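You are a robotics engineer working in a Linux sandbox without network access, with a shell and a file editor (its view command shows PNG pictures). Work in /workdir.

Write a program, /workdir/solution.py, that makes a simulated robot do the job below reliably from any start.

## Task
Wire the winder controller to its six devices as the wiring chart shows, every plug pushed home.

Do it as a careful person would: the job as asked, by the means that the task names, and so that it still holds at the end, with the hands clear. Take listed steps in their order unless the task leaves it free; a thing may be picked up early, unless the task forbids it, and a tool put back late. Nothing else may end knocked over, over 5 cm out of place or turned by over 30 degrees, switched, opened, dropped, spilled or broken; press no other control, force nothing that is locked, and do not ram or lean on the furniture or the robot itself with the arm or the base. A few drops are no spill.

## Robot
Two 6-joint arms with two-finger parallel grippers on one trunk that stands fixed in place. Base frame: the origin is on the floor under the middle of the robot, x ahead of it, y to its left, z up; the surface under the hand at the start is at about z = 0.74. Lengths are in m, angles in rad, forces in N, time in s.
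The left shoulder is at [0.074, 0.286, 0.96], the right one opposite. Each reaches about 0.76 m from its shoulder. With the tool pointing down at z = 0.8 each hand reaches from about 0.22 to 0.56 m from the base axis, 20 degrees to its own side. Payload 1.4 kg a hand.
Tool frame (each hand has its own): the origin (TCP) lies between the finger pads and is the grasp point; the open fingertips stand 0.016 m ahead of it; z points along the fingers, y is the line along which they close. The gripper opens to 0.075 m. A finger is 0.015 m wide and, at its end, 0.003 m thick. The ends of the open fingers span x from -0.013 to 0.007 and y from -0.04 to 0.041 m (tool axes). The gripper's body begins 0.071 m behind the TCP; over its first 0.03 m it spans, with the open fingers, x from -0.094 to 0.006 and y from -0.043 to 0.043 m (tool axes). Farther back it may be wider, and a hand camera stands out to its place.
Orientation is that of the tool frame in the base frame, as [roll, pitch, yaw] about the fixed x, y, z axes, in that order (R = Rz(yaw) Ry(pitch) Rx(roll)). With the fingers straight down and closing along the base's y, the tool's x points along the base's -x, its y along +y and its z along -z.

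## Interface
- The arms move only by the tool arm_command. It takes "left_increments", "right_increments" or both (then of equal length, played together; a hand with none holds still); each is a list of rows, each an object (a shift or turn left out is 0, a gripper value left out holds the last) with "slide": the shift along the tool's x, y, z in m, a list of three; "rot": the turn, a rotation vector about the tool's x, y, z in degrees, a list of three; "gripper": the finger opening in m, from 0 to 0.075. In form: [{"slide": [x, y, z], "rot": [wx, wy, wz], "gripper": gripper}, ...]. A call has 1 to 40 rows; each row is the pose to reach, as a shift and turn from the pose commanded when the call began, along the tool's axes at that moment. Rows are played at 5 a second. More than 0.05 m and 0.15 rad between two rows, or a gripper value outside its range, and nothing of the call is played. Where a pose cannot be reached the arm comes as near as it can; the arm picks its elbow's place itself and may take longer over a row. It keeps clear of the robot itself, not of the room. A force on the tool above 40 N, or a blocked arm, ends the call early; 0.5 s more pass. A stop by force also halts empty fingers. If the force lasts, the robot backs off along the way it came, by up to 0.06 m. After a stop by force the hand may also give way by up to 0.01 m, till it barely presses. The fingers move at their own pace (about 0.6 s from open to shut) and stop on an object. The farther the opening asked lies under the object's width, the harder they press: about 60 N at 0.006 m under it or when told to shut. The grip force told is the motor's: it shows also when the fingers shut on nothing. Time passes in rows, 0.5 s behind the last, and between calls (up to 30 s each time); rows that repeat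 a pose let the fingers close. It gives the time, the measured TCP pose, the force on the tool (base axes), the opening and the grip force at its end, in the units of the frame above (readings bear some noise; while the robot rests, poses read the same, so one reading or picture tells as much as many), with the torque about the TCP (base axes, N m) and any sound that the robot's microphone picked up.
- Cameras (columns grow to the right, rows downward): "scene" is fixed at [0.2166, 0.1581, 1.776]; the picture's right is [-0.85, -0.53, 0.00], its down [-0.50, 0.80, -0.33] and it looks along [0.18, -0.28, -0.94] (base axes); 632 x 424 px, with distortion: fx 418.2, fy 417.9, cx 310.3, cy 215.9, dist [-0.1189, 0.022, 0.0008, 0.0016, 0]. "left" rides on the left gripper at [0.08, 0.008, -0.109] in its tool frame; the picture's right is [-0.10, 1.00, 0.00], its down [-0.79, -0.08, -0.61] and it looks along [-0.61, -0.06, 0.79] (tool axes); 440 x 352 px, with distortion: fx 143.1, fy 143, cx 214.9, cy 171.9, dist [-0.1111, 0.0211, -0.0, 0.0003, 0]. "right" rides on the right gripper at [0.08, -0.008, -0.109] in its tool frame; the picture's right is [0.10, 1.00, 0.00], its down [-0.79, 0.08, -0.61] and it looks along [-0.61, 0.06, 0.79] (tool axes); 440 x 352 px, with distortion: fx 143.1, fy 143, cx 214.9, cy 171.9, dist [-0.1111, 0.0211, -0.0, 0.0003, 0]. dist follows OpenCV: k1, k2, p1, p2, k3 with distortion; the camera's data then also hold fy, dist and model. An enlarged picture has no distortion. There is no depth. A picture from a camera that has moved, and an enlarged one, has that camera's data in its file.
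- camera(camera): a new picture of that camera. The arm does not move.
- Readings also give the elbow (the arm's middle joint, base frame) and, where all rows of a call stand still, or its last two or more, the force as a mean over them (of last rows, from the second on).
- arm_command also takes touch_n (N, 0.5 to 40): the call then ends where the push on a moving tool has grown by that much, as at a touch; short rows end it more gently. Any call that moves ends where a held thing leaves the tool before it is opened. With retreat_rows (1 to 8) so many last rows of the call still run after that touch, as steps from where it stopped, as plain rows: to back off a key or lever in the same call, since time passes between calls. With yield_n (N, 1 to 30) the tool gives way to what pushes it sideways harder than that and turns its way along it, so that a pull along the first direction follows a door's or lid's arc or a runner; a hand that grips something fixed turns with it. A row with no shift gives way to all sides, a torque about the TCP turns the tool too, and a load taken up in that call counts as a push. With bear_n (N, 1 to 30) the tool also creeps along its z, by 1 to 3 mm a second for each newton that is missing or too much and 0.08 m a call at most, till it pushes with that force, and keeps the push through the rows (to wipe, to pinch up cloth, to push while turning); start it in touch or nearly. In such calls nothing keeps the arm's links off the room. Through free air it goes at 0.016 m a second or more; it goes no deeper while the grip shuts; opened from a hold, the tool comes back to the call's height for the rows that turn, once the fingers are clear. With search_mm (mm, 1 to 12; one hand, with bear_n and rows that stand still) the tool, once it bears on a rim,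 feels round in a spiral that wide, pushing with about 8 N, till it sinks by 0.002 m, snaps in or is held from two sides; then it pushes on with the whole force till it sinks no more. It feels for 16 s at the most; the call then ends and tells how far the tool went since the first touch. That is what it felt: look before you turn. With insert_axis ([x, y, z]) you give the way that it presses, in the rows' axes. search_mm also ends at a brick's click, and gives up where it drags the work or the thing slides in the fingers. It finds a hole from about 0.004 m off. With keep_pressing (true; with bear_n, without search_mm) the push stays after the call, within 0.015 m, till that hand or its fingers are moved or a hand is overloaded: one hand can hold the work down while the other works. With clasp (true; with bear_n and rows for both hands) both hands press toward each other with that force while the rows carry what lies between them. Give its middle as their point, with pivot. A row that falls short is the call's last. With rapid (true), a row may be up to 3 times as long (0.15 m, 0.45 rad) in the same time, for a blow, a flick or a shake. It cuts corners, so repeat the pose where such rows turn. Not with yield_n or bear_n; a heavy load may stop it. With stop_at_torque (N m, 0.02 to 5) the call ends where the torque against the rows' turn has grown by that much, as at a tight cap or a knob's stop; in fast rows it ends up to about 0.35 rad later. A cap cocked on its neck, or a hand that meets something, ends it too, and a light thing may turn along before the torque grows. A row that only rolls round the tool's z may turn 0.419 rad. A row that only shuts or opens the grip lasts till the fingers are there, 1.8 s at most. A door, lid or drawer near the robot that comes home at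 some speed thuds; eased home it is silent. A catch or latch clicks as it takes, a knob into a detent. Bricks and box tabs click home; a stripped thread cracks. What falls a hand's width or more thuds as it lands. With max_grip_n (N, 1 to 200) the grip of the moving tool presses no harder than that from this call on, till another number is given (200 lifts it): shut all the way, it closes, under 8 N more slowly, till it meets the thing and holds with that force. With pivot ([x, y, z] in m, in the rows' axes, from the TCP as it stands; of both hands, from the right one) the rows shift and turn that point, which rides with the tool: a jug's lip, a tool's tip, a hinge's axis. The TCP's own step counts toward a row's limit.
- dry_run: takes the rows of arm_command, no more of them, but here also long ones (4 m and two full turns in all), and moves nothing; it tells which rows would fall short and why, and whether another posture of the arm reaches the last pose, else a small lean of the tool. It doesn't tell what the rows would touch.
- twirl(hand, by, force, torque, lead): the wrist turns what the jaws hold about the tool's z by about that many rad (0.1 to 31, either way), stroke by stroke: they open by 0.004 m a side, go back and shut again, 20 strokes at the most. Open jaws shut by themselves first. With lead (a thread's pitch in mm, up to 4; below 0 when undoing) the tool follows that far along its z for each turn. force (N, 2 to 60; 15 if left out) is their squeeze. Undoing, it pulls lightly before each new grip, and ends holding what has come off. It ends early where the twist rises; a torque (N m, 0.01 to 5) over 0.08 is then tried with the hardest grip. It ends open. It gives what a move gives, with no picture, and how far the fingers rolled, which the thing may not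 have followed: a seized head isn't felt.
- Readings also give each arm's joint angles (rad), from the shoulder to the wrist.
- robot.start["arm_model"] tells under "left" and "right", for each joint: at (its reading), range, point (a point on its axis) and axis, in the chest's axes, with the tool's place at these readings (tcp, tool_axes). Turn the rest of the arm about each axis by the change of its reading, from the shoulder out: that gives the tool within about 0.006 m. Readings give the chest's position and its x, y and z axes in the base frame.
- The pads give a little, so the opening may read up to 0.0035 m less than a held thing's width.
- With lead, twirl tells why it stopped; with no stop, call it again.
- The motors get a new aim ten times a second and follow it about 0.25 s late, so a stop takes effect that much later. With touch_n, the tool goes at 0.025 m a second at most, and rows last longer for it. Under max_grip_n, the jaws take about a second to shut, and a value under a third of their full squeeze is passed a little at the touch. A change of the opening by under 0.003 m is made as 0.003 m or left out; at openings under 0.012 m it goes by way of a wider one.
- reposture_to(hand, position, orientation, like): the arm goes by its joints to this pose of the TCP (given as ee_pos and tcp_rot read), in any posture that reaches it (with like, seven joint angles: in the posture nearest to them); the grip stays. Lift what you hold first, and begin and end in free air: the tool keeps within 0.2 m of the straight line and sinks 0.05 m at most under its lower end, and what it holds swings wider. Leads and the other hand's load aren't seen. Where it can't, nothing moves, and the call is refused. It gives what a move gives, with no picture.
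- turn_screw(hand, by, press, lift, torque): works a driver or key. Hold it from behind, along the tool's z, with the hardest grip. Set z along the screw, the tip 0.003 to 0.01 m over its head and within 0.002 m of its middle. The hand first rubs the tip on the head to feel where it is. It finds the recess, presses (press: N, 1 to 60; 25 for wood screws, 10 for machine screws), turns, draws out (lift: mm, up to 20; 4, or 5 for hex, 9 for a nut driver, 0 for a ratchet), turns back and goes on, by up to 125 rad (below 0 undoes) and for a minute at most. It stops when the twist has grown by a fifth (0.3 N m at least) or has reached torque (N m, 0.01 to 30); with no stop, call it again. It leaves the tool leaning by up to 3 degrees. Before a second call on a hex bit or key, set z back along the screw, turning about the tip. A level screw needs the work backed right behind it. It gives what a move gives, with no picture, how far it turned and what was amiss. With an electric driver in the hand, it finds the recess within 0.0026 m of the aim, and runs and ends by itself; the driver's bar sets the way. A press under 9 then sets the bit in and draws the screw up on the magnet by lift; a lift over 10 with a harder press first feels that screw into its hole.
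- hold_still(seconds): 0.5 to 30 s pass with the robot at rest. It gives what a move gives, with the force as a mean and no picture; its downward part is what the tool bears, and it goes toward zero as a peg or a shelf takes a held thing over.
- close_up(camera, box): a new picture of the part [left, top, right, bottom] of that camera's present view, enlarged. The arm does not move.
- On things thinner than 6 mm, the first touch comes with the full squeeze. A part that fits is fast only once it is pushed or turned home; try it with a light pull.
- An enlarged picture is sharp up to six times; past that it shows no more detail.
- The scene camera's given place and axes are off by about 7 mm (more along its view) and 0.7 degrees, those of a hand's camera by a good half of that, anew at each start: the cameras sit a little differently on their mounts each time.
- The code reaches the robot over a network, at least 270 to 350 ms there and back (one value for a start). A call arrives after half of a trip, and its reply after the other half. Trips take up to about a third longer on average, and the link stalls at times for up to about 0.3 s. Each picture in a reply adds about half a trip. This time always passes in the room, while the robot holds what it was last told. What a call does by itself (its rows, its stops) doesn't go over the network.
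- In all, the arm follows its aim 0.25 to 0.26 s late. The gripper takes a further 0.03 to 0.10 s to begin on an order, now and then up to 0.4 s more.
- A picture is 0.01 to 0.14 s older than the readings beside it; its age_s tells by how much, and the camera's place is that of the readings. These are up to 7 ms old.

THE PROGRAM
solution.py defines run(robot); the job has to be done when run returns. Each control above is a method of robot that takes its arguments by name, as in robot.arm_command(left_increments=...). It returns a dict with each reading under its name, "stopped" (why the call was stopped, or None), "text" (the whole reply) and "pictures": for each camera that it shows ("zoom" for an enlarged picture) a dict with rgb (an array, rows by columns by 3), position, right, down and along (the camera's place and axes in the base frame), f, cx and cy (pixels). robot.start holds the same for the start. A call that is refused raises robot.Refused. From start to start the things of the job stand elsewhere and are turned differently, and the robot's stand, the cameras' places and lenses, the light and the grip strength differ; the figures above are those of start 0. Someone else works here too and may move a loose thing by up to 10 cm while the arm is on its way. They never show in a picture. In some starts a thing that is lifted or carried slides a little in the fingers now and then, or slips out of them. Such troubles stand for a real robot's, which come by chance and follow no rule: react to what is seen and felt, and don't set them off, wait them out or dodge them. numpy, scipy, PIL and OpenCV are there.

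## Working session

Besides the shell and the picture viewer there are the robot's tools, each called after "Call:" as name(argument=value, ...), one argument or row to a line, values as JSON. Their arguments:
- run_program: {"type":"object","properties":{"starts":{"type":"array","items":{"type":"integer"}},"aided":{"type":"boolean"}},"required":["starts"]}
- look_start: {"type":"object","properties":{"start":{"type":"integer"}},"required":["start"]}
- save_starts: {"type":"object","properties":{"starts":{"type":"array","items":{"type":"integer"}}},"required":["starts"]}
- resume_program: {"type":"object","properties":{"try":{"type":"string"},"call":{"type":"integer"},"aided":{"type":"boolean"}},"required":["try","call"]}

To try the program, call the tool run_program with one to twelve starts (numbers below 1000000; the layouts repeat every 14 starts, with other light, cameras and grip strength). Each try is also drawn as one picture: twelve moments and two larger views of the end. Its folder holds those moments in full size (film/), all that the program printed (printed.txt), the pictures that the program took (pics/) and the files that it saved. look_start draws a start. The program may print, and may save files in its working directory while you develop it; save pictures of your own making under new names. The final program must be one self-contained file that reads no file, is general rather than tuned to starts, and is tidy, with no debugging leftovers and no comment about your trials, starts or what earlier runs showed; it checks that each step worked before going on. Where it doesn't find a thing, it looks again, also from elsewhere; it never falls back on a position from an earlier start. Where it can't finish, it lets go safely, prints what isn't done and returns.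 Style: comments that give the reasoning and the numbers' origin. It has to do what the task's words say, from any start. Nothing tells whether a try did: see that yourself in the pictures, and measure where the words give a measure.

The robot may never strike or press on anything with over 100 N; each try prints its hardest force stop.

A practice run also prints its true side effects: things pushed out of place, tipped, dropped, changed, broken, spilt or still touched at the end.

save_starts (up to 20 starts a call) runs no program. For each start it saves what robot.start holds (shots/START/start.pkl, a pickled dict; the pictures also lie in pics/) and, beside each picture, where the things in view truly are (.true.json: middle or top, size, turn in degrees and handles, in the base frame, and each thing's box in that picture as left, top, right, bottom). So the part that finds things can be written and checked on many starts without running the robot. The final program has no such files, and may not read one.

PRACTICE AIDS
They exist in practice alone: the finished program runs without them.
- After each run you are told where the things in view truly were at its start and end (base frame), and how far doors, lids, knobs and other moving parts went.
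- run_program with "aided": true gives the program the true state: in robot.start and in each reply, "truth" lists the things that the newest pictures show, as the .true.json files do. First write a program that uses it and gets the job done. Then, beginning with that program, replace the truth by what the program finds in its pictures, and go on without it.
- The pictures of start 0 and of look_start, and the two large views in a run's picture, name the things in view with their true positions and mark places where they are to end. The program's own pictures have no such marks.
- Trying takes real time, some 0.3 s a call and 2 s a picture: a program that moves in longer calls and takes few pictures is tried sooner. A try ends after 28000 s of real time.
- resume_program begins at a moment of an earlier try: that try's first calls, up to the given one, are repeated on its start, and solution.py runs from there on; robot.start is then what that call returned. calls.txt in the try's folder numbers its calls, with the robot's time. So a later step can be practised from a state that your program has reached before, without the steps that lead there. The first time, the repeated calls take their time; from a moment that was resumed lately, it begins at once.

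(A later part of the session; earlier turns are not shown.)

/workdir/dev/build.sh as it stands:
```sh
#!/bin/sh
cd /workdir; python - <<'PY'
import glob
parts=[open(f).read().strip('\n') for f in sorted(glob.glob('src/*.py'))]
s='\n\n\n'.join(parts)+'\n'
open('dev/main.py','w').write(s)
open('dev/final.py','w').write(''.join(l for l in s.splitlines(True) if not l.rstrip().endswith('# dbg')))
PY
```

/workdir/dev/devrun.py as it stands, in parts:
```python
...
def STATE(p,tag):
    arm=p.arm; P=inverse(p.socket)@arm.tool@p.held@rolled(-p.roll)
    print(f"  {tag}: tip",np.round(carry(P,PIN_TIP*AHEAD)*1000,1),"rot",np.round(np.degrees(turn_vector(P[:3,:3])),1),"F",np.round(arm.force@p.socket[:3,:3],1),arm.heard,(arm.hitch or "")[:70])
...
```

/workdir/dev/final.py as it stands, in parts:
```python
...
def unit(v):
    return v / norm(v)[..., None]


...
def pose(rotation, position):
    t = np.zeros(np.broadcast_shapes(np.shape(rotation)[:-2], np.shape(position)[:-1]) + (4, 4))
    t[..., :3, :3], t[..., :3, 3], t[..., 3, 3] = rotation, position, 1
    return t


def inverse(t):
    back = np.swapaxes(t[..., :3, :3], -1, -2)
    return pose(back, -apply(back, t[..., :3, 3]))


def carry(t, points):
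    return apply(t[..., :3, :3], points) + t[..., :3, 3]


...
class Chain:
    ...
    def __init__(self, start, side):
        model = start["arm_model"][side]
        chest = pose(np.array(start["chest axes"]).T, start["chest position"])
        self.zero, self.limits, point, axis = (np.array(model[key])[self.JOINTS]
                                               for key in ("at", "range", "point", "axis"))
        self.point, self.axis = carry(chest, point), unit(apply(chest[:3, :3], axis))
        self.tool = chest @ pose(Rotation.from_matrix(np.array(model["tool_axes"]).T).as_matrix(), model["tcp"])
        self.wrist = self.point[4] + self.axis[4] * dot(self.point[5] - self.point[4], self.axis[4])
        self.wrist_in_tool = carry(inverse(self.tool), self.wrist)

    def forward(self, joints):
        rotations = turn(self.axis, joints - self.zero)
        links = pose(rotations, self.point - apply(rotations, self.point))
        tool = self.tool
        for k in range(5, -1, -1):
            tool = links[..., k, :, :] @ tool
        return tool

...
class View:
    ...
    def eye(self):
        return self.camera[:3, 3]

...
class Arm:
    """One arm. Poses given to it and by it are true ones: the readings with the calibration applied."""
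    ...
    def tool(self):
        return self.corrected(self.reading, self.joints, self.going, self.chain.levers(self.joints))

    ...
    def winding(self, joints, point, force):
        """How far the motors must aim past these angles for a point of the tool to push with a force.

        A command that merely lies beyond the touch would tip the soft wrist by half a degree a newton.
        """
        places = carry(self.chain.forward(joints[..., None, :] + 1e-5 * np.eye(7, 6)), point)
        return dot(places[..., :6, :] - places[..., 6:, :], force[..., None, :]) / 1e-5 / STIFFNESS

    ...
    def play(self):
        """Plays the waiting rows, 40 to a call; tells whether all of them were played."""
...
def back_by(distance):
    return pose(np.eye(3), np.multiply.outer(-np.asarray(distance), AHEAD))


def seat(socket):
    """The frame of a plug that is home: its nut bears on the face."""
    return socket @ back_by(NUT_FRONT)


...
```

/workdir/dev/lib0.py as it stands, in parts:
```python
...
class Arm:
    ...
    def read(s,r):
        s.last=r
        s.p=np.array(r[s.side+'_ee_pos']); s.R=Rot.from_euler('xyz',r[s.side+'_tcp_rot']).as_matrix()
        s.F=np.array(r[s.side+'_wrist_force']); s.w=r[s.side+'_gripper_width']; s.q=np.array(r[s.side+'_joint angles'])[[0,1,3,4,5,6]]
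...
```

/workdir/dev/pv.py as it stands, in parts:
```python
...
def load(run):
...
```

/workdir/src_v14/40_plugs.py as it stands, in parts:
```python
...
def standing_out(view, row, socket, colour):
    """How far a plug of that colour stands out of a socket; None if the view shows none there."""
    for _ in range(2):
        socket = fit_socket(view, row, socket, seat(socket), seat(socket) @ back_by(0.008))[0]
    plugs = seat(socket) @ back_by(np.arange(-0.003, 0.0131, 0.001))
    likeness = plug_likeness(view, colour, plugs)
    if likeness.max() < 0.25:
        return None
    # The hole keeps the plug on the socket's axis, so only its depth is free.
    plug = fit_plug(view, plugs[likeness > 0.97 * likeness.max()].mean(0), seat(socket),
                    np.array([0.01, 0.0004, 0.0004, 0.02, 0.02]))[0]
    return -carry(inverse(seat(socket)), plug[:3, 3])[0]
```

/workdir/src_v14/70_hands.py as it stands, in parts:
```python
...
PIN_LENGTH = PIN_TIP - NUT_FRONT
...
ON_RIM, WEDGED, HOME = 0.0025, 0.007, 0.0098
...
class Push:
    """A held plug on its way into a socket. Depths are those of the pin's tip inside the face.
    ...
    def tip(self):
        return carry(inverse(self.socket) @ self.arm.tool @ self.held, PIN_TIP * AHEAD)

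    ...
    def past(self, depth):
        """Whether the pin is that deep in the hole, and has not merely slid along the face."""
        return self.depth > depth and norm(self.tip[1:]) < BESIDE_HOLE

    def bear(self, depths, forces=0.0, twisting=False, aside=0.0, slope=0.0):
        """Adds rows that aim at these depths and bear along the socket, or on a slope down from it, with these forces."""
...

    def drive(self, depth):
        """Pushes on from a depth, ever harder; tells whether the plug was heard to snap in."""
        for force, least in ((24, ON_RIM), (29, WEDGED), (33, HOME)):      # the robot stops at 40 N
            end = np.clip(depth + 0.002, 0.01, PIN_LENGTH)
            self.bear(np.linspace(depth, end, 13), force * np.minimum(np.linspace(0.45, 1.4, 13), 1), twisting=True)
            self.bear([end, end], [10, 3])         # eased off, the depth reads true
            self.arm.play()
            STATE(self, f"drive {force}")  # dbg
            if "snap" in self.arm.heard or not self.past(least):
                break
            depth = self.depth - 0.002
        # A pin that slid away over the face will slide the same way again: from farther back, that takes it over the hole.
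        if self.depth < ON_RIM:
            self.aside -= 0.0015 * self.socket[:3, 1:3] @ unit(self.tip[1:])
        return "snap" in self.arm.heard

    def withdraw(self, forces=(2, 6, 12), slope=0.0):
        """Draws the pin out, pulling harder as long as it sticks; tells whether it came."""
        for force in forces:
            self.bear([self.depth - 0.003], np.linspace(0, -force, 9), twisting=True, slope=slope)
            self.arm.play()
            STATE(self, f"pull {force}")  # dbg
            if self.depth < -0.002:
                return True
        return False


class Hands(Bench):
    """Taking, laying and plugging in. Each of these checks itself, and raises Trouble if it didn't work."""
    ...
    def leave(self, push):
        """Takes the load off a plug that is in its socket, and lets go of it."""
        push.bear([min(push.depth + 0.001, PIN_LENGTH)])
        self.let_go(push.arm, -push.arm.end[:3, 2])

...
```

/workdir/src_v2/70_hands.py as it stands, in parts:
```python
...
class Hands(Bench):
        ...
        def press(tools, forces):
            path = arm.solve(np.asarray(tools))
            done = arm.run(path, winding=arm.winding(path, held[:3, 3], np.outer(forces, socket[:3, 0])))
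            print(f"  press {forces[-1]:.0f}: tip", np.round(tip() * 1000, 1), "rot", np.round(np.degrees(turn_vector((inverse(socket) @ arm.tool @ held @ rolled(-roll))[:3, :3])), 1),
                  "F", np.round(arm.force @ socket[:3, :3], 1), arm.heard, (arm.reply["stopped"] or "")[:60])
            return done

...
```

View /workdir/v/m.png

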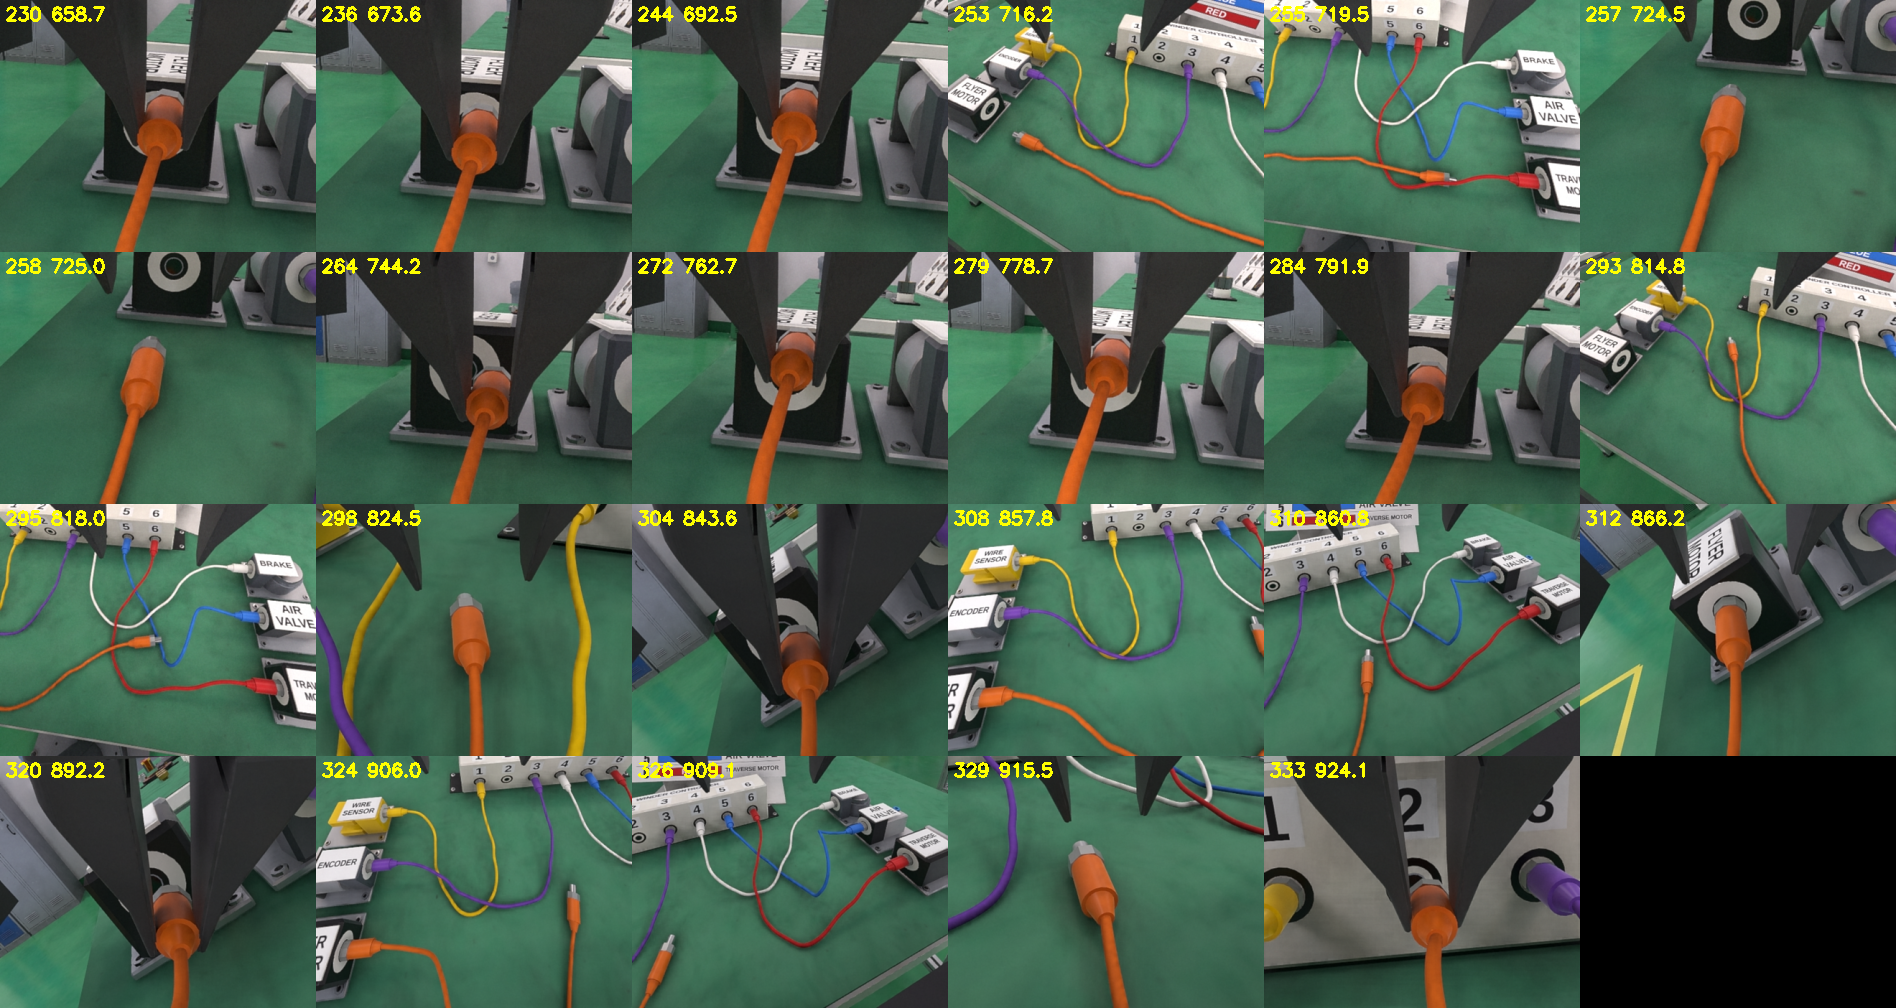

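```bash
cd /workdir && grep -l "drive 24" runs/*/printed.txt runs/*/*.txt runs/*/*.log 2>/dev/null | sort -u | tail -20; f=$(grep -l "drive 24" runs/*/* 2>/dev/null | tail -1); echo $f; grep "drive" $f | head -30; cat src/20_arm.py
```

```text
runs/023_start15/log.txt
runs/023_start18/log.txt
runs/024_start17/log.txt
runs/024_start24/log.txt
runs/028_start24/log.txt
runs/029_start17/log.txt
runs/030_start101/log.txt
runs/030_start105/log.txt
runs/031_start107/log.txt
runs/031_start98/log.txt
runs/032_start100/log.txt
runs/032_start108/log.txt
runs/032_start112/log.txt
runs/032_start119/log.txt
runs/034_start104/log.txt
runs/034_start106/log.txt
runs/034_start121/log.txt
runs/036_start121/log.txt
runs/039_start109/log.txt
runs/039_start110/log.txt
runs/039_start110/log.txt
  drive 24: tip [11.7  0.8  1.7] rot [-0.3 -1.1  0.4] F [-4.4 -3.   2.6] snap 
  drive 24: tip [ 7.5 -0.2  2. ] rot [-0.1  0.8 -0.1] F [-4.3 -2.5 -1.9] snap 
  drive 24: tip [11.5  0.8  1.6] rot [-0.2 -0.8 -0. ] F [-2.4  1.4 -0.6] snap 
  drive 24: tip [ 9.9 -2.2  0.3] rot [ 0.5  0.8 -0.1] F [-5.1 -1.3  0.8] snap 
  drive 24: tip [12.3  0.5  0.8] rot [ 0.4 -0.7  0.6] F [-8.7  3.1 -2.6] snap 
  drive 24: tip [5.2 2.8 3.6] rot [0.5 0.6 0.2] F [-3.  -1.7  0.7]  
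  drive 24: tip [5.1 1.8 2.5] rot [0.7 0.2 0.1] F [-0.4 -3.8  0.8]  
  drive 29: tip [5.1 3.  2.7] rot [1.2 1.  0.2] F [-1.  -3.4  1.7]  
  drive 24: tip [12.8 -0.3  0.7] rot [-0.5 -0.8  0.4] F [ 5.6 -6.7 -3.8]  
  drive 29: tip [15.6 -0.3  0.7] rot [-0.2 -0.9  0.2] F [ 3.7 -6.3 -1. ] snap 
  drive 24: tip [14.   0.6  1.3] rot [ 0.3 -0.9  0.4] F [ 8.4 -7.   0.1] snap 
  drive 24: tip [10.1 -0.5  0. ] rot [-0.2  0.1 -0.3] F [-7.6 -6.   1.3] snap 
  drive 24: tip [13.3  1.7  1.2] rot [ 0.2 -0.4  0.7] F [ 7.6 -4.5 -1.1] snap 
  drive 24: tip [12.7  1.1 11. ] rot [-0.3 -1.5  0.7] F [-1.8 -1.3  1.8]  
  drive 24: tip [12.5  0.5  2. ] rot [ 0.9 -0.5  0.6] F [ 2.  -3.4 -1.7]  
  drive 29: tip [14.1  0.4  1.2] rot [ 1.  -0.1  0.6] F [-2.7 -0.4 -1. ]  
  drive 33: tip [15.8  0.5  1.9] rot [7.1 0.2 0.6] F [-3.3  0.1  1.5]  stopped in row 14 (left hand): the force on the tool passed its limit 
  drive 24: tip [12.9 -0.   0. ] rot [-0.4 -0.8  0.6] F [ 1.4 -3.4 -1.9] snap 
  drive 24: tip [12.6  0.6  1.4] rot [-0.1 -0.1 -0.5] F [-1.2 -4.2  2.2] snap 
  drive 24: tip [13.4  0.   0.5] rot [-0.1 -0.3 -0.7] F [-1.3 -1.8 -0.5] snap 
  drive 24: tip [ 8.4 -0.1  0.6] rot [ 0.4  0.6 -0.3] F [-4.3 -1.5  1.3] snap 
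# ---- The arms ----------------------------------------------------------------------------
# How far (rad) friction lets each motor trail its command, from slow strokes to and fro.
JOINT_LAG = np.array([0.004, 0.013, 0.010, 0.008, 0.008, 0.008])
# The joints' stiffness (N m a rad): the torque told in a push, over how far each then trails its command.
STIFFNESS = np.array([80, 80, 80, 15, 10, 10])
# How far a joint trails its motor, from pictures of the same pose; gravity takes up the play of the others.
GEAR_PLAY = np.array([0.0025, 0.0005, 0.0, 0.0, 0.0015, 0.001])
# What the readings miss, with its usual size and spread: each joint's offset (rad) and sag (rad per m of lever),
# then the turn (rad) and shift (m) of the shoulder's seat, and of the camera's.
USUAL_ERROR = np.r_[np.zeros(6), 0, 0.028, 0.025, 0.08, 0.08, 0, 0, -0.02, 0, np.zeros(9)]
ERROR_SPREAD = np.r_[0.01, 0.012, 0.02, 0.04, 0.04, 0.06, 1e-3, 0.015, 0.03, 0.035, 0.08, 1e-3,
                     0.007, 0.007, 1e-3, 0.01, 0.01, 0.006, [0.005] * 3, [0.004] * 3]


def finger_sections(opening):
    """Corners of the fingers' sections in the tool frame: finger, section, corner, xyz."""
    return np.array([[[[x, side * (opening / 2 + y), z] for x in (front, rear) for y in (0, thick)]
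                      for z, front, rear, thick in FINGER] for side in (1, -1)])


def finger_apexes(opening):
    """The corners of the two fingertips that the hand camera sees."""
    return np.array([[FINGER[0, 2], side * (opening + APEX_SPREAD) / 2, FINGER[0, 0]] for side in (1, -1)])


class Arm:
    """One arm. Poses given to it and by it are true ones: the readings with the calibration applied."""

    def __init__(self, robot, side):
        self.robot, self.side = robot, side
        self.sign = 1 if side == "left" else -1
        self.chain = Chain(robot.start, side)
        self.note(robot.start)
        self.take_error(USUAL_ERROR)
        self.lens = View(robot.start["pictures"][side])
        self.mount = inverse(self.reading) @ self.lens.camera
        self.command = self.reading.copy()         # rows count from the commanded pose, so it is tracked
        self.going = np.zeros(6)                   # which way each joint moved last, -1 to 1
        # Raised beside the trunk, the hand is out of the other's way; tilted, it has the wrist 0.3 rad off its limit.
        self.rest = pose(tool_axes(self.sign * rad(30), rad(10)), [0.275, self.sign * 0.475, 1.0])
        # Each call costs nearly a second, so rows (command, opening) wait till a reading or a picture is needed.
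        self.waiting, self.aim = [], None
        self.parked, self.heard, self.hitch = False, "", None

    def take_error(self, error):
        self.error, self.offsets, self.sag = error, error[:6], error[6:12]
        shoulder = self.chain.point[0]
        self.base_error = pose(turn(error[12:15]), shoulder - turn(error[12:15]) @ shoulder + error[15:18])
        self.mount_error = pose(turn(error[18:21]), error[21:])

    def note(self, reply):
        side = self.side
        self.reply = reply
        self.reading = pose(Rotation.from_euler("xyz", reply[side + "_tcp_rot"]).as_matrix(), reply[side + "_ee_pos"])
        self.joints = np.array(reply[side + "_joint angles"])[Chain.JOINTS]
        self.force = np.array(reply[side + "_wrist_force"])
        self.width = reply[side + "_gripper_width"]

    def nudge(self, joints, change):
        """What a small change of the joint angles does to a pose in the base frame."""
        return self.chain.forward(joints + change) @ inverse(self.chain.forward(joints))

    def corrected(self, stated, joints, going, levers):
        return self.base_error @ self.nudge(joints, self.offsets - GEAR_PLAY * going - self.sag * levers) @ stated

    @property
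    def tool(self):
        return self.corrected(self.reading, self.joints, self.going, self.chain.levers(self.joints))

    @property
    def camera_in_tool(self):
        return self.mount @ self.mount_error

    def solve(self, tool):
        """The motors' angles for a true pose."""
        joints = self.chain.solve(inverse(self.base_error) @ tool)[0] - self.offsets
        return joints + self.sag * self.chain.levers(joints + self.sag * self.chain.levers(joints))

    def reached(self, joints):
        """The true pose for the motors' angles."""
        return self.base_error @ self.chain.forward(joints + self.offsets - self.sag * self.chain.levers(joints))

    def room(self, tool):
        """How far (rad) the tightest joint is from its limit at a true pose; below 0: no reach."""
        joints, bend = self.chain.solve(inverse(self.base_error) @ tool)
        low, high = self.chain.limits.T + self.offsets
        # An elbow that is nearly straight cannot push along the arm, so it counts as a limit too.
        return np.minimum(np.minimum(joints - low, high - joints).min(-1), bend - 0.25)

    def winding(self, joints, point, force):
        """How far the motors must aim past these angles for a point of the tool to push with a force.

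        A command that merely lies beyond the touch would tip the soft wrist by half a degree a newton.
        """
        places = carry(self.chain.forward(joints[..., None, :] + 1e-5 * np.eye(7, 6)), point)
        return dot(places[..., :6, :] - places[..., 6:, :], force[..., None, :]) / 1e-5 / STIFFNESS

    @property
    def end(self):
        """Where the hand will be once the waiting rows are played."""
        return self.reached(self.aim) if self.waiting else self.tool

    @property
    def last_command(self):
        return self.waiting[-1][0] if self.waiting else self.command

    def path(self, tools, step, by_joints=False):
        """The motors' angles, a row each, through true poses on straight lines or by the joints."""
        rows = []
        for start, goal in zip([self.end, *tools], tools):
            distance, angle = gap(start, goal)
            count = max(1, math.ceil(max(distance / step, angle / 0.125)))
            rows.append(np.linspace(self.solve(start), self.solve(goal), count + 1)[1:] if by_joints
                        else self.solve(between(start, goal, np.arange(1, count + 1) / count)))
        return np.concatenate(rows)

    def add(self, path, opening=None, winding=0.0):
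        """Adds a path to the waiting rows, leading each joint by its friction's lag and its play."""
        self.parked, self.aim = False, self.solve(self.end)
        for aim, more in zip(path, np.broadcast_to(winding, path.shape)):
            change, self.aim = aim - self.aim, aim
            # A joint that is to move by 3 mrad or more must be led by the whole lag.
            self.going = np.clip(self.going + change / 0.0015, -1, 1)
            command = self.chain.forward(np.clip(aim + self.going * (JOINT_LAG + GEAR_PLAY) + more, *self.chain.limits.T))
            distance, angle = gap(self.last_command, command)
            # A row may be 0.05 m and 0.15 rad. Big joints that go faster than that set the arm swinging.
            count = max(1, math.ceil(max(distance / 0.049, angle / 0.147, np.abs(change[:3]).max() / 0.15)))
            self.waiting += [(row, opening) for row in between(self.last_command, command, np.arange(1, count + 1) / count)]

    def follow(self, tools, opening=None, step=0.03):
        self.add(self.path(tools, step), opening)

    def grip(self, opening):
        """A row that only works the fingers lasts till they are there."""
        self.aim = self.solve(self.end)
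        self.waiting.append((self.last_command, opening))

    def play(self):
        """Plays the waiting rows, 40 to a call; tells whether all of them were played."""
        waiting, self.waiting, self.heard = self.waiting, [], ""
        for first in range(0, len(waiting), 40):
            rows = []
            for command, opening in waiting[first:first + 40]:
                step = inverse(self.command) @ command
                rows.append({"slide": step[:3, 3].tolist(), "rot": np.degrees(turn_vector(step[:3, :3])).tolist(),
                             **({} if opening is None else {"gripper": opening})})
            self.note(self.robot.arm_command(**{self.side + "_increments": rows}))
            self.command = command
            self.heard += str(self.reply.get("heard", ""))
            self.hitch = (self.reply["stopped"]
                          or next((self.reply[key] for key in self.reply if "out of reach" in key), None))
            if self.hitch:                         # the robot's command is then where the hand has got to
                self.going, self.command = np.zeros(6), self.reading.copy()
                return False
        return True

    def arrive(self):
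        """Plays rows that are to end in free air."""
        if self.waiting and not self.play():
            raise Trouble(f"the {self.side} hand was stopped on its way: {self.hitch}")

    def take_bearings(self, share=1.0):
        """In free air the command is the reading plus the lag. Taking it so makes up for what the motors sag."""
        self.command = self.nudge(self.joints, share * self.going * JOINT_LAG) @ self.reading

    def look(self, point, zoom):
        """An enlarged picture round a point given in the base frame."""
        self.arrive()
        self.lens.camera = self.tool @ self.camera_in_tool
        size = np.array(self.lens.rgb.shape[1::-1], float)
        half = size / zoom / 2
        middle = np.clip(self.lens.project(point), half, size - half)
        for _ in range(5):
            reply = self.robot.close_up(camera=self.side, box=[float(v) for v in (*(middle - half), *(middle + half))])
            view, before = View(reply["pictures"]["zoom"]), self.reading
            self.reading = view.camera @ inverse(self.mount)
            # An arm at rest creeps by 2 mm at the most. One that still swings is some degrees off its readings.
            if gap(before, self.reading)[0] < 0.0025:
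                break
        view.arm, view.width = self, self.width
        view.state = view.camera, self.joints, self.going, self.chain.levers(self.joints)
        self.place(view)
        self.take_bearings(0.75)                   # by now the joints have crept up by a quarter of their lag
        return view

    def place(self, view):
        """Gives a view of this arm the camera's and the tool's true poses, by the present calibration."""
        view.camera = self.corrected(*view.state) @ self.mount_error
        view.tool = view.camera @ inverse(self.camera_in_tool)

    def viewpoint(self, point, heading, slant, distance, most=60):
        """A tool pose that has the point in the part of the picture that the fingers leave free.

        The camera looks at it along the heading, slanted from the vertical. The free part reaches from
        19 degrees behind the fingers' direction to 33 ahead of it. Other headings and slants are tried in turn.
        """
        options = [(abs(swing) + abs(more) + abs(ahead - 12) / 2, swing, more, ahead)
                   for swing in range(-60, 61, 15) for more in (-10, 0, 10, 20) for ahead in (2, 12, 20)
                   if abs(swing) <= most]
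        for _, swing, more, ahead in sorted(options):
            way, angle = heading + rad(swing), slant + rad(more)
            eye = point + distance * (math.cos(angle) * UP - math.sin(angle) * level(way))
            axes = tool_axes(way, angle - rad(ahead))
            tool = pose(axes, eye - axes @ self.mount[:3, 3])
            if self.room(tool) > 0.1 and tool[2, 3] > BENCH_Z + 0.125:
                return tool
        return None
```

```bash
cd /workdir && python - <<'E'
p='src/70_hands.py'
s=open(p).read()
old=s[s.index("    def drive(self, depth):"):s.index("    def withdraw(self")]
new='''    def press(self, first, last, force):
        """Sweeps the aim over these depths while the push grows to that force; tells whether a snap was heard."""
        self.bear(np.linspace(first, last, 13), force * np.minimum(np.linspace(0.45, 1.4, 13), 1), twisting=True)
        self.bear([last, last], [10, 3])           # eased off, the depth reads true
        self.arm.play()
        STATE(self, f"drive {force}")  # dbg
        return "snap" in self.arm.heard

    def drive(self, depth):
        """Pushes on from a depth, ever harder; tells whether the plug was heard to snap in."""
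        for force, least in ((24, ON_RIM), (29, WEDGED), (33, HOME)):      # the robot stops at 40 N
            if self.press(depth, np.clip(depth + 0.002, 0.01, PIN_LENGTH), force):
                # The catch takes 2 mm short of the seat, and may have done so only as the push ended.
                self.press(self.depth - 0.002, self.depth, 18)
                return True
            if not self.past(least):
                break
            depth = self.depth - 0.002
        # A pin that slid away over the face will slide the same way again: from farther back, that takes it over the hole.
        if self.depth < ON_RIM:
            self.aside -= 0.0015 * self.socket[:3, 1:3] @ unit(self.tip[1:])
        return False

'''
open(p,'w').write(s.replace(old,new))
p='src/40_plugs.py'
s=open(p).read()
s=s.replace('''    return -carry(inverse(seat(socket)), plug[:3, 3])[0]
''','''    # Against the controller's dark rings, plugs that are right home measure 0.6 mm too deep on average.
    return 0.0006 * (row == "controller") - carry(inverse(seat(socket)), plug[:3, 3])[0]
''')
open(p,'w').write(s)
E
sh dev/build.sh; grep -n "^def seat\|^def back_by\|^def rolled\|^class Grasp\|^PIN_TIP\|NUT_FRONT =" -A6 dev/final.py | head -90
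cat dev/final.py > solution.py; cat >> solution.py <<'E'


def run(robot):
    def truth(tag):
        for th in robot.camera(camera='right').get('truth') or []:
            if th['name']=='orange plug' and th['centre'][0]>0.5: print(tag,th['centre'],th['yaw'],th['tilt'],th['box'])
    arm=Arm(robot,'right')
    truth('before')
    # socket along +x, the plug 2 mm out, its middle 12 mm ahead of the TCP
    plug=pose(np.eye(3),arm.tool[:3,3]+[0.012,0,-0.007])
    socket=plug@inverse(seat(np.eye(4))@back_by(0.002))
    push=Push(arm,socket,inverse(arm.tool)@plug,0.0)
    # the command as the drive left it is unknown: learn it from a row that is refused nothing
    arm.command=arm.chain.forward(arm.joints+arm.winding(arm.joints[None],push.held[:3,3],np.array([[9.1,4.7,0.0]]))[0])
    print(push.tip)
    print(push.press(push.depth-0.002,push.depth,18),push.tip,arm.force,arm.hitch)
    truth('after')
    Hands.leave(Hands,push)
    arm.play()
    truth('left')
E
```

```text
1220:def rolled(angle):
1221-    return pose(turn(AHEAD, angle), np.zeros(3))
1222-
1223-
1224:def back_by(distance):
1225-    return pose(np.eye(3), np.multiply.outer(-np.asarray(distance), AHEAD))
1226-
1227-
1228:def seat(socket):
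1229-    """The frame of a plug that is home: its nut bears on the face."""
1230-    return socket @ back_by(NUT_FRONT)
1231-
1232-
1233:class Grasp:
1234-    """A way to take a lying plug. The hand is tilted along the plug, and may be rolled round it to get past a
1235-    wall, or be turned off its line (the closing fingers square it up), or face it from the pin's side."""
1236-
1237-    def __init__(self, tilt, roll, swing, flipped):
1238-        self.tilt, self.roll, self.swing, self.flipped = rad(tilt), rad(roll), rad(swing), flipped
1239-        self.opening = 2 * (BARREL_RADIUS / math.cos(self.swing) + 0.012 * math.tan(abs(self.swing)) + 0.0045)
```

Call:
resume_program(
  try="050_start144",
  call=283,
  aided=true,
)

```text
start 144: the program crashed; ended at 792 s after 0 calls; force stops 0; side effects: cw orange lead b is still touched; picture: runs/053_start144/film.png
truly, at the start (base frame, m): orange lead middle [0.364, -0.027, 0.743]; orange plug middle [0.358, 0.207, 0.748], turned 1.0 degrees; orange plug middle [0.368, -0.261, 0.748], turned -179.0 degrees; purple lead middle [0.567, -0.045, 0.743]; purple plug middle [0.572, 0.189, 0.748], turned -1.0 degrees; purple plug middle [0.558, -0.279, 0.749], turned 178.0 degrees; yellow lead middle [0.392, -0.119, 0.743]; yellow plug middle [0.383, 0.115, 0.748], turned 2.0 degrees; yellow plug middle [0.4, -0.353, 0.748], turned -178.0 degrees; red lead middle [0.314, -0.155, 0.743]; red plug middle [0.281, 0.077, 0.748], turned 8.0 degrees; red plug middle [0.347, -0.386, 0.748], turned -172.0 degrees; blue lead middle [0.556, -0.156, 0.743]; blue plug middle [0.549, 0.076, 0.748], turned -1.0 degrees; blue plug middle [0.57, -0.389, 0.748], turned -177.0 degrees; white lead middle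 [0.444, -0.066, 0.743]
truly, at the end (base frame, m): orange lead middle [0.373, 0.042, 0.76]; orange plug middle [0.335, 0.224, 0.782], turned 1.0 degrees; orange plug middle [0.552, -0.01, 0.783], turned -90.0 degrees; purple lead middle [0.415, 0.024, 0.758]; purple plug middle [0.425, 0.224, 0.782], turned 0.0 degrees; purple plug middle [0.554, -0.07, 0.783], turned -88.0 degrees; yellow lead middle [0.486, 0.06, 0.769]; yellow plug middle [0.515, 0.224, 0.782], turned 1.0 degrees; yellow plug middle [0.554, 0.05, 0.782], turned -90.0 degrees; red lead middle [0.379, -0.258, 0.76]; red plug middle [0.554, -0.25, 0.782], turned -90.0 degrees; red plug middle [0.335, -0.424, 0.782], turned 180.0 degrees; blue lead middle [0.425, -0.239, 0.756]; blue plug middle [0.554, -0.19, 0.782], turned -90.0 degrees; blue plug middle [0.425, -0.424, 0.782], turned 180.0 degrees; white lead middle [0.458, -0.234, 0.76]
Traceback (most recent call last):
  File "solution.py", line 2404, in run
    arm=Arm(robot,'right')
  File "solution.py", line 293, in __init__
    self.lens = View(robot.start["pictures"][side])
                     ~~~~~~~~~~~~~~~~~~~~~~~^^^^^^
KeyError: 'right'
```

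```bash
cd /workdir && cp dev/final_D.py solution.py
```

```text
(no output)
```

```bash
cd /workdir && cp runs/053_start144/solution.py solution.py && python - <<'E'
s=open('solution.py').read()
s=s.replace("    arm=Arm(robot,'right')\n","    robot.start['pictures']=robot.camera(camera='right')['pictures']\n    robot.start.setdefault('arm_model',MODEL)\n    arm=Arm(robot,'right')\n")
import pickle
m=pickle.load(open('shots/144/start.pkl','rb'))['arm_model']
s+="\nMODEL="+repr(m)+"\n"
open('solution.py','w').write(s)
E
grep -n "^class Chain" -A32 dev/final.py; python -c "import solution"
```

```text
158:class Chain:
159-    """An arm's kinematics: a base turn, three parallel pitch joints and two wrist joints that cross."""
160-    JOINTS = [0, 1, 3, 4, 5, 6]                    # the third of the seven readings is a dummy
161-
162-    def __init__(self, start, side):
163-        model = start["arm_model"][side]
164-        chest = pose(np.array(start["chest axes"]).T, start["chest position"])
165-        self.zero, self.limits, point, axis = (np.array(model[key])[self.JOINTS]
166-                                               for key in ("at", "range", "point", "axis"))
167-        self.point, self.axis = carry(chest, point), unit(apply(chest[:3, :3], axis))
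168-        self.tool = chest @ pose(Rotation.from_matrix(np.array(model["tool_axes"]).T).as_matrix(), model["tcp"])
169-        self.wrist = self.point[4] + self.axis[4] * dot(self.point[5] - self.point[4], self.axis[4])
170-        self.wrist_in_tool = carry(inverse(self.tool), self.wrist)
171-
172-    def forward(self, joints):
173-        rotations = turn(self.axis, joints - self.zero)
174-        links = pose(rotations, self.point - apply(rotations, self.point))
175-        tool = self.tool
176-        for k in range(5, -1, -1):
177-            tool = links[..., k, :, :] @ tool
178-        return tool
179-
180-    def levers(self, joints):
181-        """How far (m) the hand's weight, 0.1 m up the gripper, hangs out from each joint's axis."""
182-        heights = carry(self.forward(joints[..., None, :] + 1e-4 * np.eye(7, 6)), [-0.04, 0.0, -0.1])[..., 2]
183-        return (heights[..., :6] - heights[..., 6:]) / 1e-4
184-
185-    def solve(self, tool):
186-        """Joint angles for a tool pose, and the elbow's bend (below 0: out of reach)."""
187-        axis, point, pitch = self.axis, self.point, self.axis[1]
188-        wrist = carry(tool, self.wrist_in_tool)
189-        base = angle_about(axis[0], self.wrist - point[0], wrist - point[0])
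190-        undo = turn(axis[0], -base)
```

Call:
resume_program(
  try="050_start144",
  call=283,
  aided=true,
)

```text
start 144: the program crashed; ended at 793 s after 2 calls; force stops 0; side effects: cw orange lead b is still touched; picture: runs/054_start144/film.png
truly, at the start (base frame, m): orange lead middle [0.364, -0.027, 0.743]; orange plug middle [0.358, 0.207, 0.748], turned 1.0 degrees; orange plug middle [0.368, -0.261, 0.748], turned -179.0 degrees; purple lead middle [0.567, -0.045, 0.743]; purple plug middle [0.572, 0.189, 0.748], turned -1.0 degrees; purple plug middle [0.558, -0.279, 0.749], turned 178.0 degrees; yellow lead middle [0.392, -0.119, 0.743]; yellow plug middle [0.383, 0.115, 0.748], turned 2.0 degrees; yellow plug middle [0.4, -0.353, 0.748], turned -178.0 degrees; red lead middle [0.314, -0.155, 0.743]; red plug middle [0.281, 0.077, 0.748], turned 8.0 degrees; red plug middle [0.347, -0.386, 0.748], turned -172.0 degrees; blue lead middle [0.556, -0.156, 0.743]; blue plug middle [0.549, 0.076, 0.748], turned -1.0 degrees; blue plug middle [0.57, -0.389, 0.748], turned -177.0 degrees; white lead middle [0.444, -0.066, 0.743]
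truly, at the end (base frame, m): orange lead middle [0.373, 0.042, 0.76]; orange plug middle [0.335, 0.224, 0.782], turned 1.0 degrees; orange plug middle [0.552, -0.01, 0.783], turned -90.0 degrees; purple lead middle [0.415, 0.024, 0.758]; purple plug middle [0.425, 0.224, 0.782], turned 0.0 degrees; purple plug middle [0.554, -0.07, 0.783], turned -88.0 degrees; yellow lead middle [0.486, 0.06, 0.769]; yellow plug middle [0.515, 0.224, 0.782], turned 1.0 degrees; yellow plug middle [0.554, 0.05, 0.782], turned -90.0 degrees; red lead middle [0.379, -0.258, 0.76]; red plug middle [0.554, -0.25, 0.782], turned -90.0 degrees; red plug middle [0.335, -0.424, 0.782], turned 180.0 degrees; blue lead middle [0.425, -0.239, 0.756]; blue plug middle [0.554, -0.19, 0.782], turned -90.0 degrees; blue plug middle [0.425, -0.424, 0.782], turned 180.0 degrees; white lead middle [0.458, -0.234, 0.76]
Traceback (most recent call last):
  File "solution.py", line 2407, in run
    truth('before')
    ~~~~~^^^^^^^^^^
  File "solution.py", line 2403, in truth
    if th['name']=='orange plug' and th['centre'][0]>0.5: print(tag,th['centre'],th['yaw'],th['tilt'],th['box'])
                                                                                                      ~~^^^^^^^
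KeyError: 'box'
```

```bash
cd /workdir && cp dev/final_D.py solution.py
```

```text
(no output)
```

```bash
cd /workdir && cp runs/054_start144/solution.py solution.py && sed -i "s/print(tag,th\['centre'\],th\['yaw'\],th\['tilt'\],th\['box'\])/print(tag,th)/" solution.py && tail -25 solution.py | cut -c1-200 && python - <<'E'
# offline smoke test of the harness
import solution,pickle,numpy as np
st=pickle.load(open('shots/144/start.pkl','rb'))
class R:
    start=dict(st)
    def camera(s,camera): return dict(st,truth=[])
    def arm_command(s,**k): return dict(st,stopped=None)
solution.run(R())
E
```

```text
    Job(robot).work()


def run(robot):
    def truth(tag):
        for th in robot.camera(camera='right').get('truth') or []:
            if th['name']=='orange plug' and th['centre'][0]>0.5: print(tag,th)
    robot.start['pictures']=robot.camera(camera='right')['pictures']
    robot.start.setdefault('arm_model',MODEL)
    arm=Arm(robot,'right')
    truth('before')
    # socket along +x, the plug 2 mm out, its middle 12 mm ahead of the TCP
    plug=pose(np.eye(3),arm.tool[:3,3]+[0.012,0,-0.007])
    socket=plug@inverse(seat(np.eye(4))@back_by(0.002))
    push=Push(arm,socket,inverse(arm.tool)@plug,0.0)
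    # the command as the drive left it is unknown: learn it from a row that is refused nothing
    arm.command=arm.chain.forward(arm.joints+arm.winding(arm.joints[None],push.held[:3,3],np.array([[9.1,4.7,0.0]]))[0])
    print(push.tip)
    print(push.press(push.depth-0.002,push.depth,18),push.tip,arm.force,arm.hitch)
    truth('after')
    Hands.leave(Hands,push)
    arm.play()
    truth('left')

MODEL={'left': {'at': [0.73042, 0.22811, 0.0, 1.39993, 1.50639, 1.5769, 0.72518], 'range': [[-2.58309, 3.01942], [-1.53589, 2.05949], [0.0, 0.0], [0.03491, 3.05433], [-1.53589, 1.53589], [0.03491, 3.1
[1.00000128e-02 1.50387197e-11 9.01201147e-11]
False [ 0.01021804 -0.00045765  0.0001523 ] [ 0.1 -0.4 -1.4] None
```

Call:
resume_program(
  try="050_start144",
  call=283,
  aided=true,
)

```text
start 144: the program ran to its end; ended at 801 s after 6 calls; force stops 0; side effects: none; picture: runs/055_start144/film.png
truly, at the start (base frame, m): orange lead middle [0.364, -0.027, 0.743]; orange plug middle [0.358, 0.207, 0.748], turned 1.0 degrees; orange plug middle [0.368, -0.261, 0.748], turned -179.0 degrees; purple lead middle [0.567, -0.045, 0.743]; purple plug middle [0.572, 0.189, 0.748], turned -1.0 degrees; purple plug middle [0.558, -0.279, 0.749], turned 178.0 degrees; yellow lead middle [0.392, -0.119, 0.743]; yellow plug middle [0.383, 0.115, 0.748], turned 2.0 degrees; yellow plug middle [0.4, -0.353, 0.748], turned -178.0 degrees; red lead middle [0.314, -0.155, 0.743]; red plug middle [0.281, 0.077, 0.748], turned 8.0 degrees; red plug middle [0.347, -0.386, 0.748], turned -172.0 degrees; blue lead middle [0.556, -0.156, 0.743]; blue plug middle [0.549, 0.076, 0.748], turned -1.0 degrees; blue plug middle [0.57, -0.389, 0.748], turned -177.0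 degrees; white lead middle [0.444, -0.066, 0.743]
truly, at the end (base frame, m): orange lead middle [0.375, 0.04, 0.76]; orange plug middle [0.335, 0.224, 0.782], turned 1.0 degrees; orange plug middle [0.553, -0.012, 0.782], turned -86.0 degrees; purple lead middle [0.415, 0.024, 0.758]; purple plug middle [0.425, 0.224, 0.782], turned 0.0 degrees; purple plug middle [0.554, -0.07, 0.782], turned -88.0 degrees; yellow lead middle [0.486, 0.06, 0.769]; yellow plug middle [0.515, 0.224, 0.782], turned 1.0 degrees; yellow plug middle [0.554, 0.05, 0.782], turned -90.0 degrees; red lead middle [0.379, -0.258, 0.76]; red plug middle [0.554, -0.25, 0.782], turned -90.0 degrees; red plug middle [0.335, -0.424, 0.782], turned 180.0 degrees; blue lead middle [0.425, -0.239, 0.756]; blue plug middle [0.554, -0.19, 0.782], turned -90.0 degrees; blue plug middle [0.425, -0.424, 0.782], turned 180.0 degrees; white lead middle [0.458, -0.234, 0.76]
before {'name': 'orange plug', 'centre': [0.552, -0.01, 0.783], 'size': [0.017, 0.017, 0.056], 'yaw': -90.0, 'tilt': 89, 'foot_top_z': [0.773, 0.793]}
[ 1.00000008e-02 -9.48886504e-12 -1.40156086e-10]
False [ 0.01082158 -0.00272766 -0.00059075] [4.5 4.8 2.3] None
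after {'name': 'orange plug', 'centre': [0.554, -0.011, 0.782], 'size': [0.017, 0.017, 0.056], 'yaw': -89.0, 'tilt': 90, 'foot_top_z': [0.772, 0.792]}
left {'name': 'orange plug', 'centre': [0.553, -0.012, 0.782], 'size': [0.017, 0.017, 0.056], 'yaw': -86.0, 'tilt': 89, 'foot_top_z': [0.772, 0.793]}
```

```bash
cd /workdir && cp dev/final_D.py solution.py
```

```text
(no output)
```

```bash
cd /workdir && sh dev/build.sh && python dev/unused.py && awk 'length>124' dev/final.py | wc -l && cp dev/final.py dev/final_E.py && cp dev/final.py solution.py && rm -rf src_v15 && cp -r src src_v15 && diff dev/final_D.py solution.py; python -c "import solution"
```

```text
['run']
[]
set()
0
937c937,938
<     return -carry(inverse(seat(socket)), plug[:3, 3])[0]
---
>     # Against the controller's dark rings, plugs that are right home measure 0.6 mm too deep on average.
>     return 0.0006 * (row == "controller") - carry(inverse(seat(socket)), plug[:3, 3])[0]
1716a1718,1724
>     def press(self, first, last, force):
>         """Sweeps the aim over these depths while the push grows to that force; tells whether a snap was heard."""
>         self.bear(np.linspace(first, last, 13), force * np.minimum(np.linspace(0.45, 1.4, 13), 1), twisting=True)
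>         self.bear([last, last], [10, 3])           # eased off, the depth reads true
>         self.arm.play()
>         return "snap" in self.arm.heard
> 
1720,1724c1728,1732
<             end = np.clip(depth + 0.002, 0.01, PIN_LENGTH)
<             self.bear(np.linspace(depth, end, 13), force * np.minimum(np.linspace(0.45, 1.4, 13), 1), twisting=True)
<             self.bear([end, end], [10, 3])         # eased off, the depth reads true
<             self.arm.play()
<             if "snap" in self.arm.heard or not self.past(least):
---
>             if self.press(depth, np.clip(depth + 0.002, 0.01, PIN_LENGTH), force):
>                 # The catch takes 2 mm short of the seat, and may have done so only as the push ended.
>                 self.press(self.depth - 0.002, self.depth, 18)
>                 return True
>             if not self.past(least):
1730c1738
<         return "snap" in self.arm.heard
---
>         return False
```

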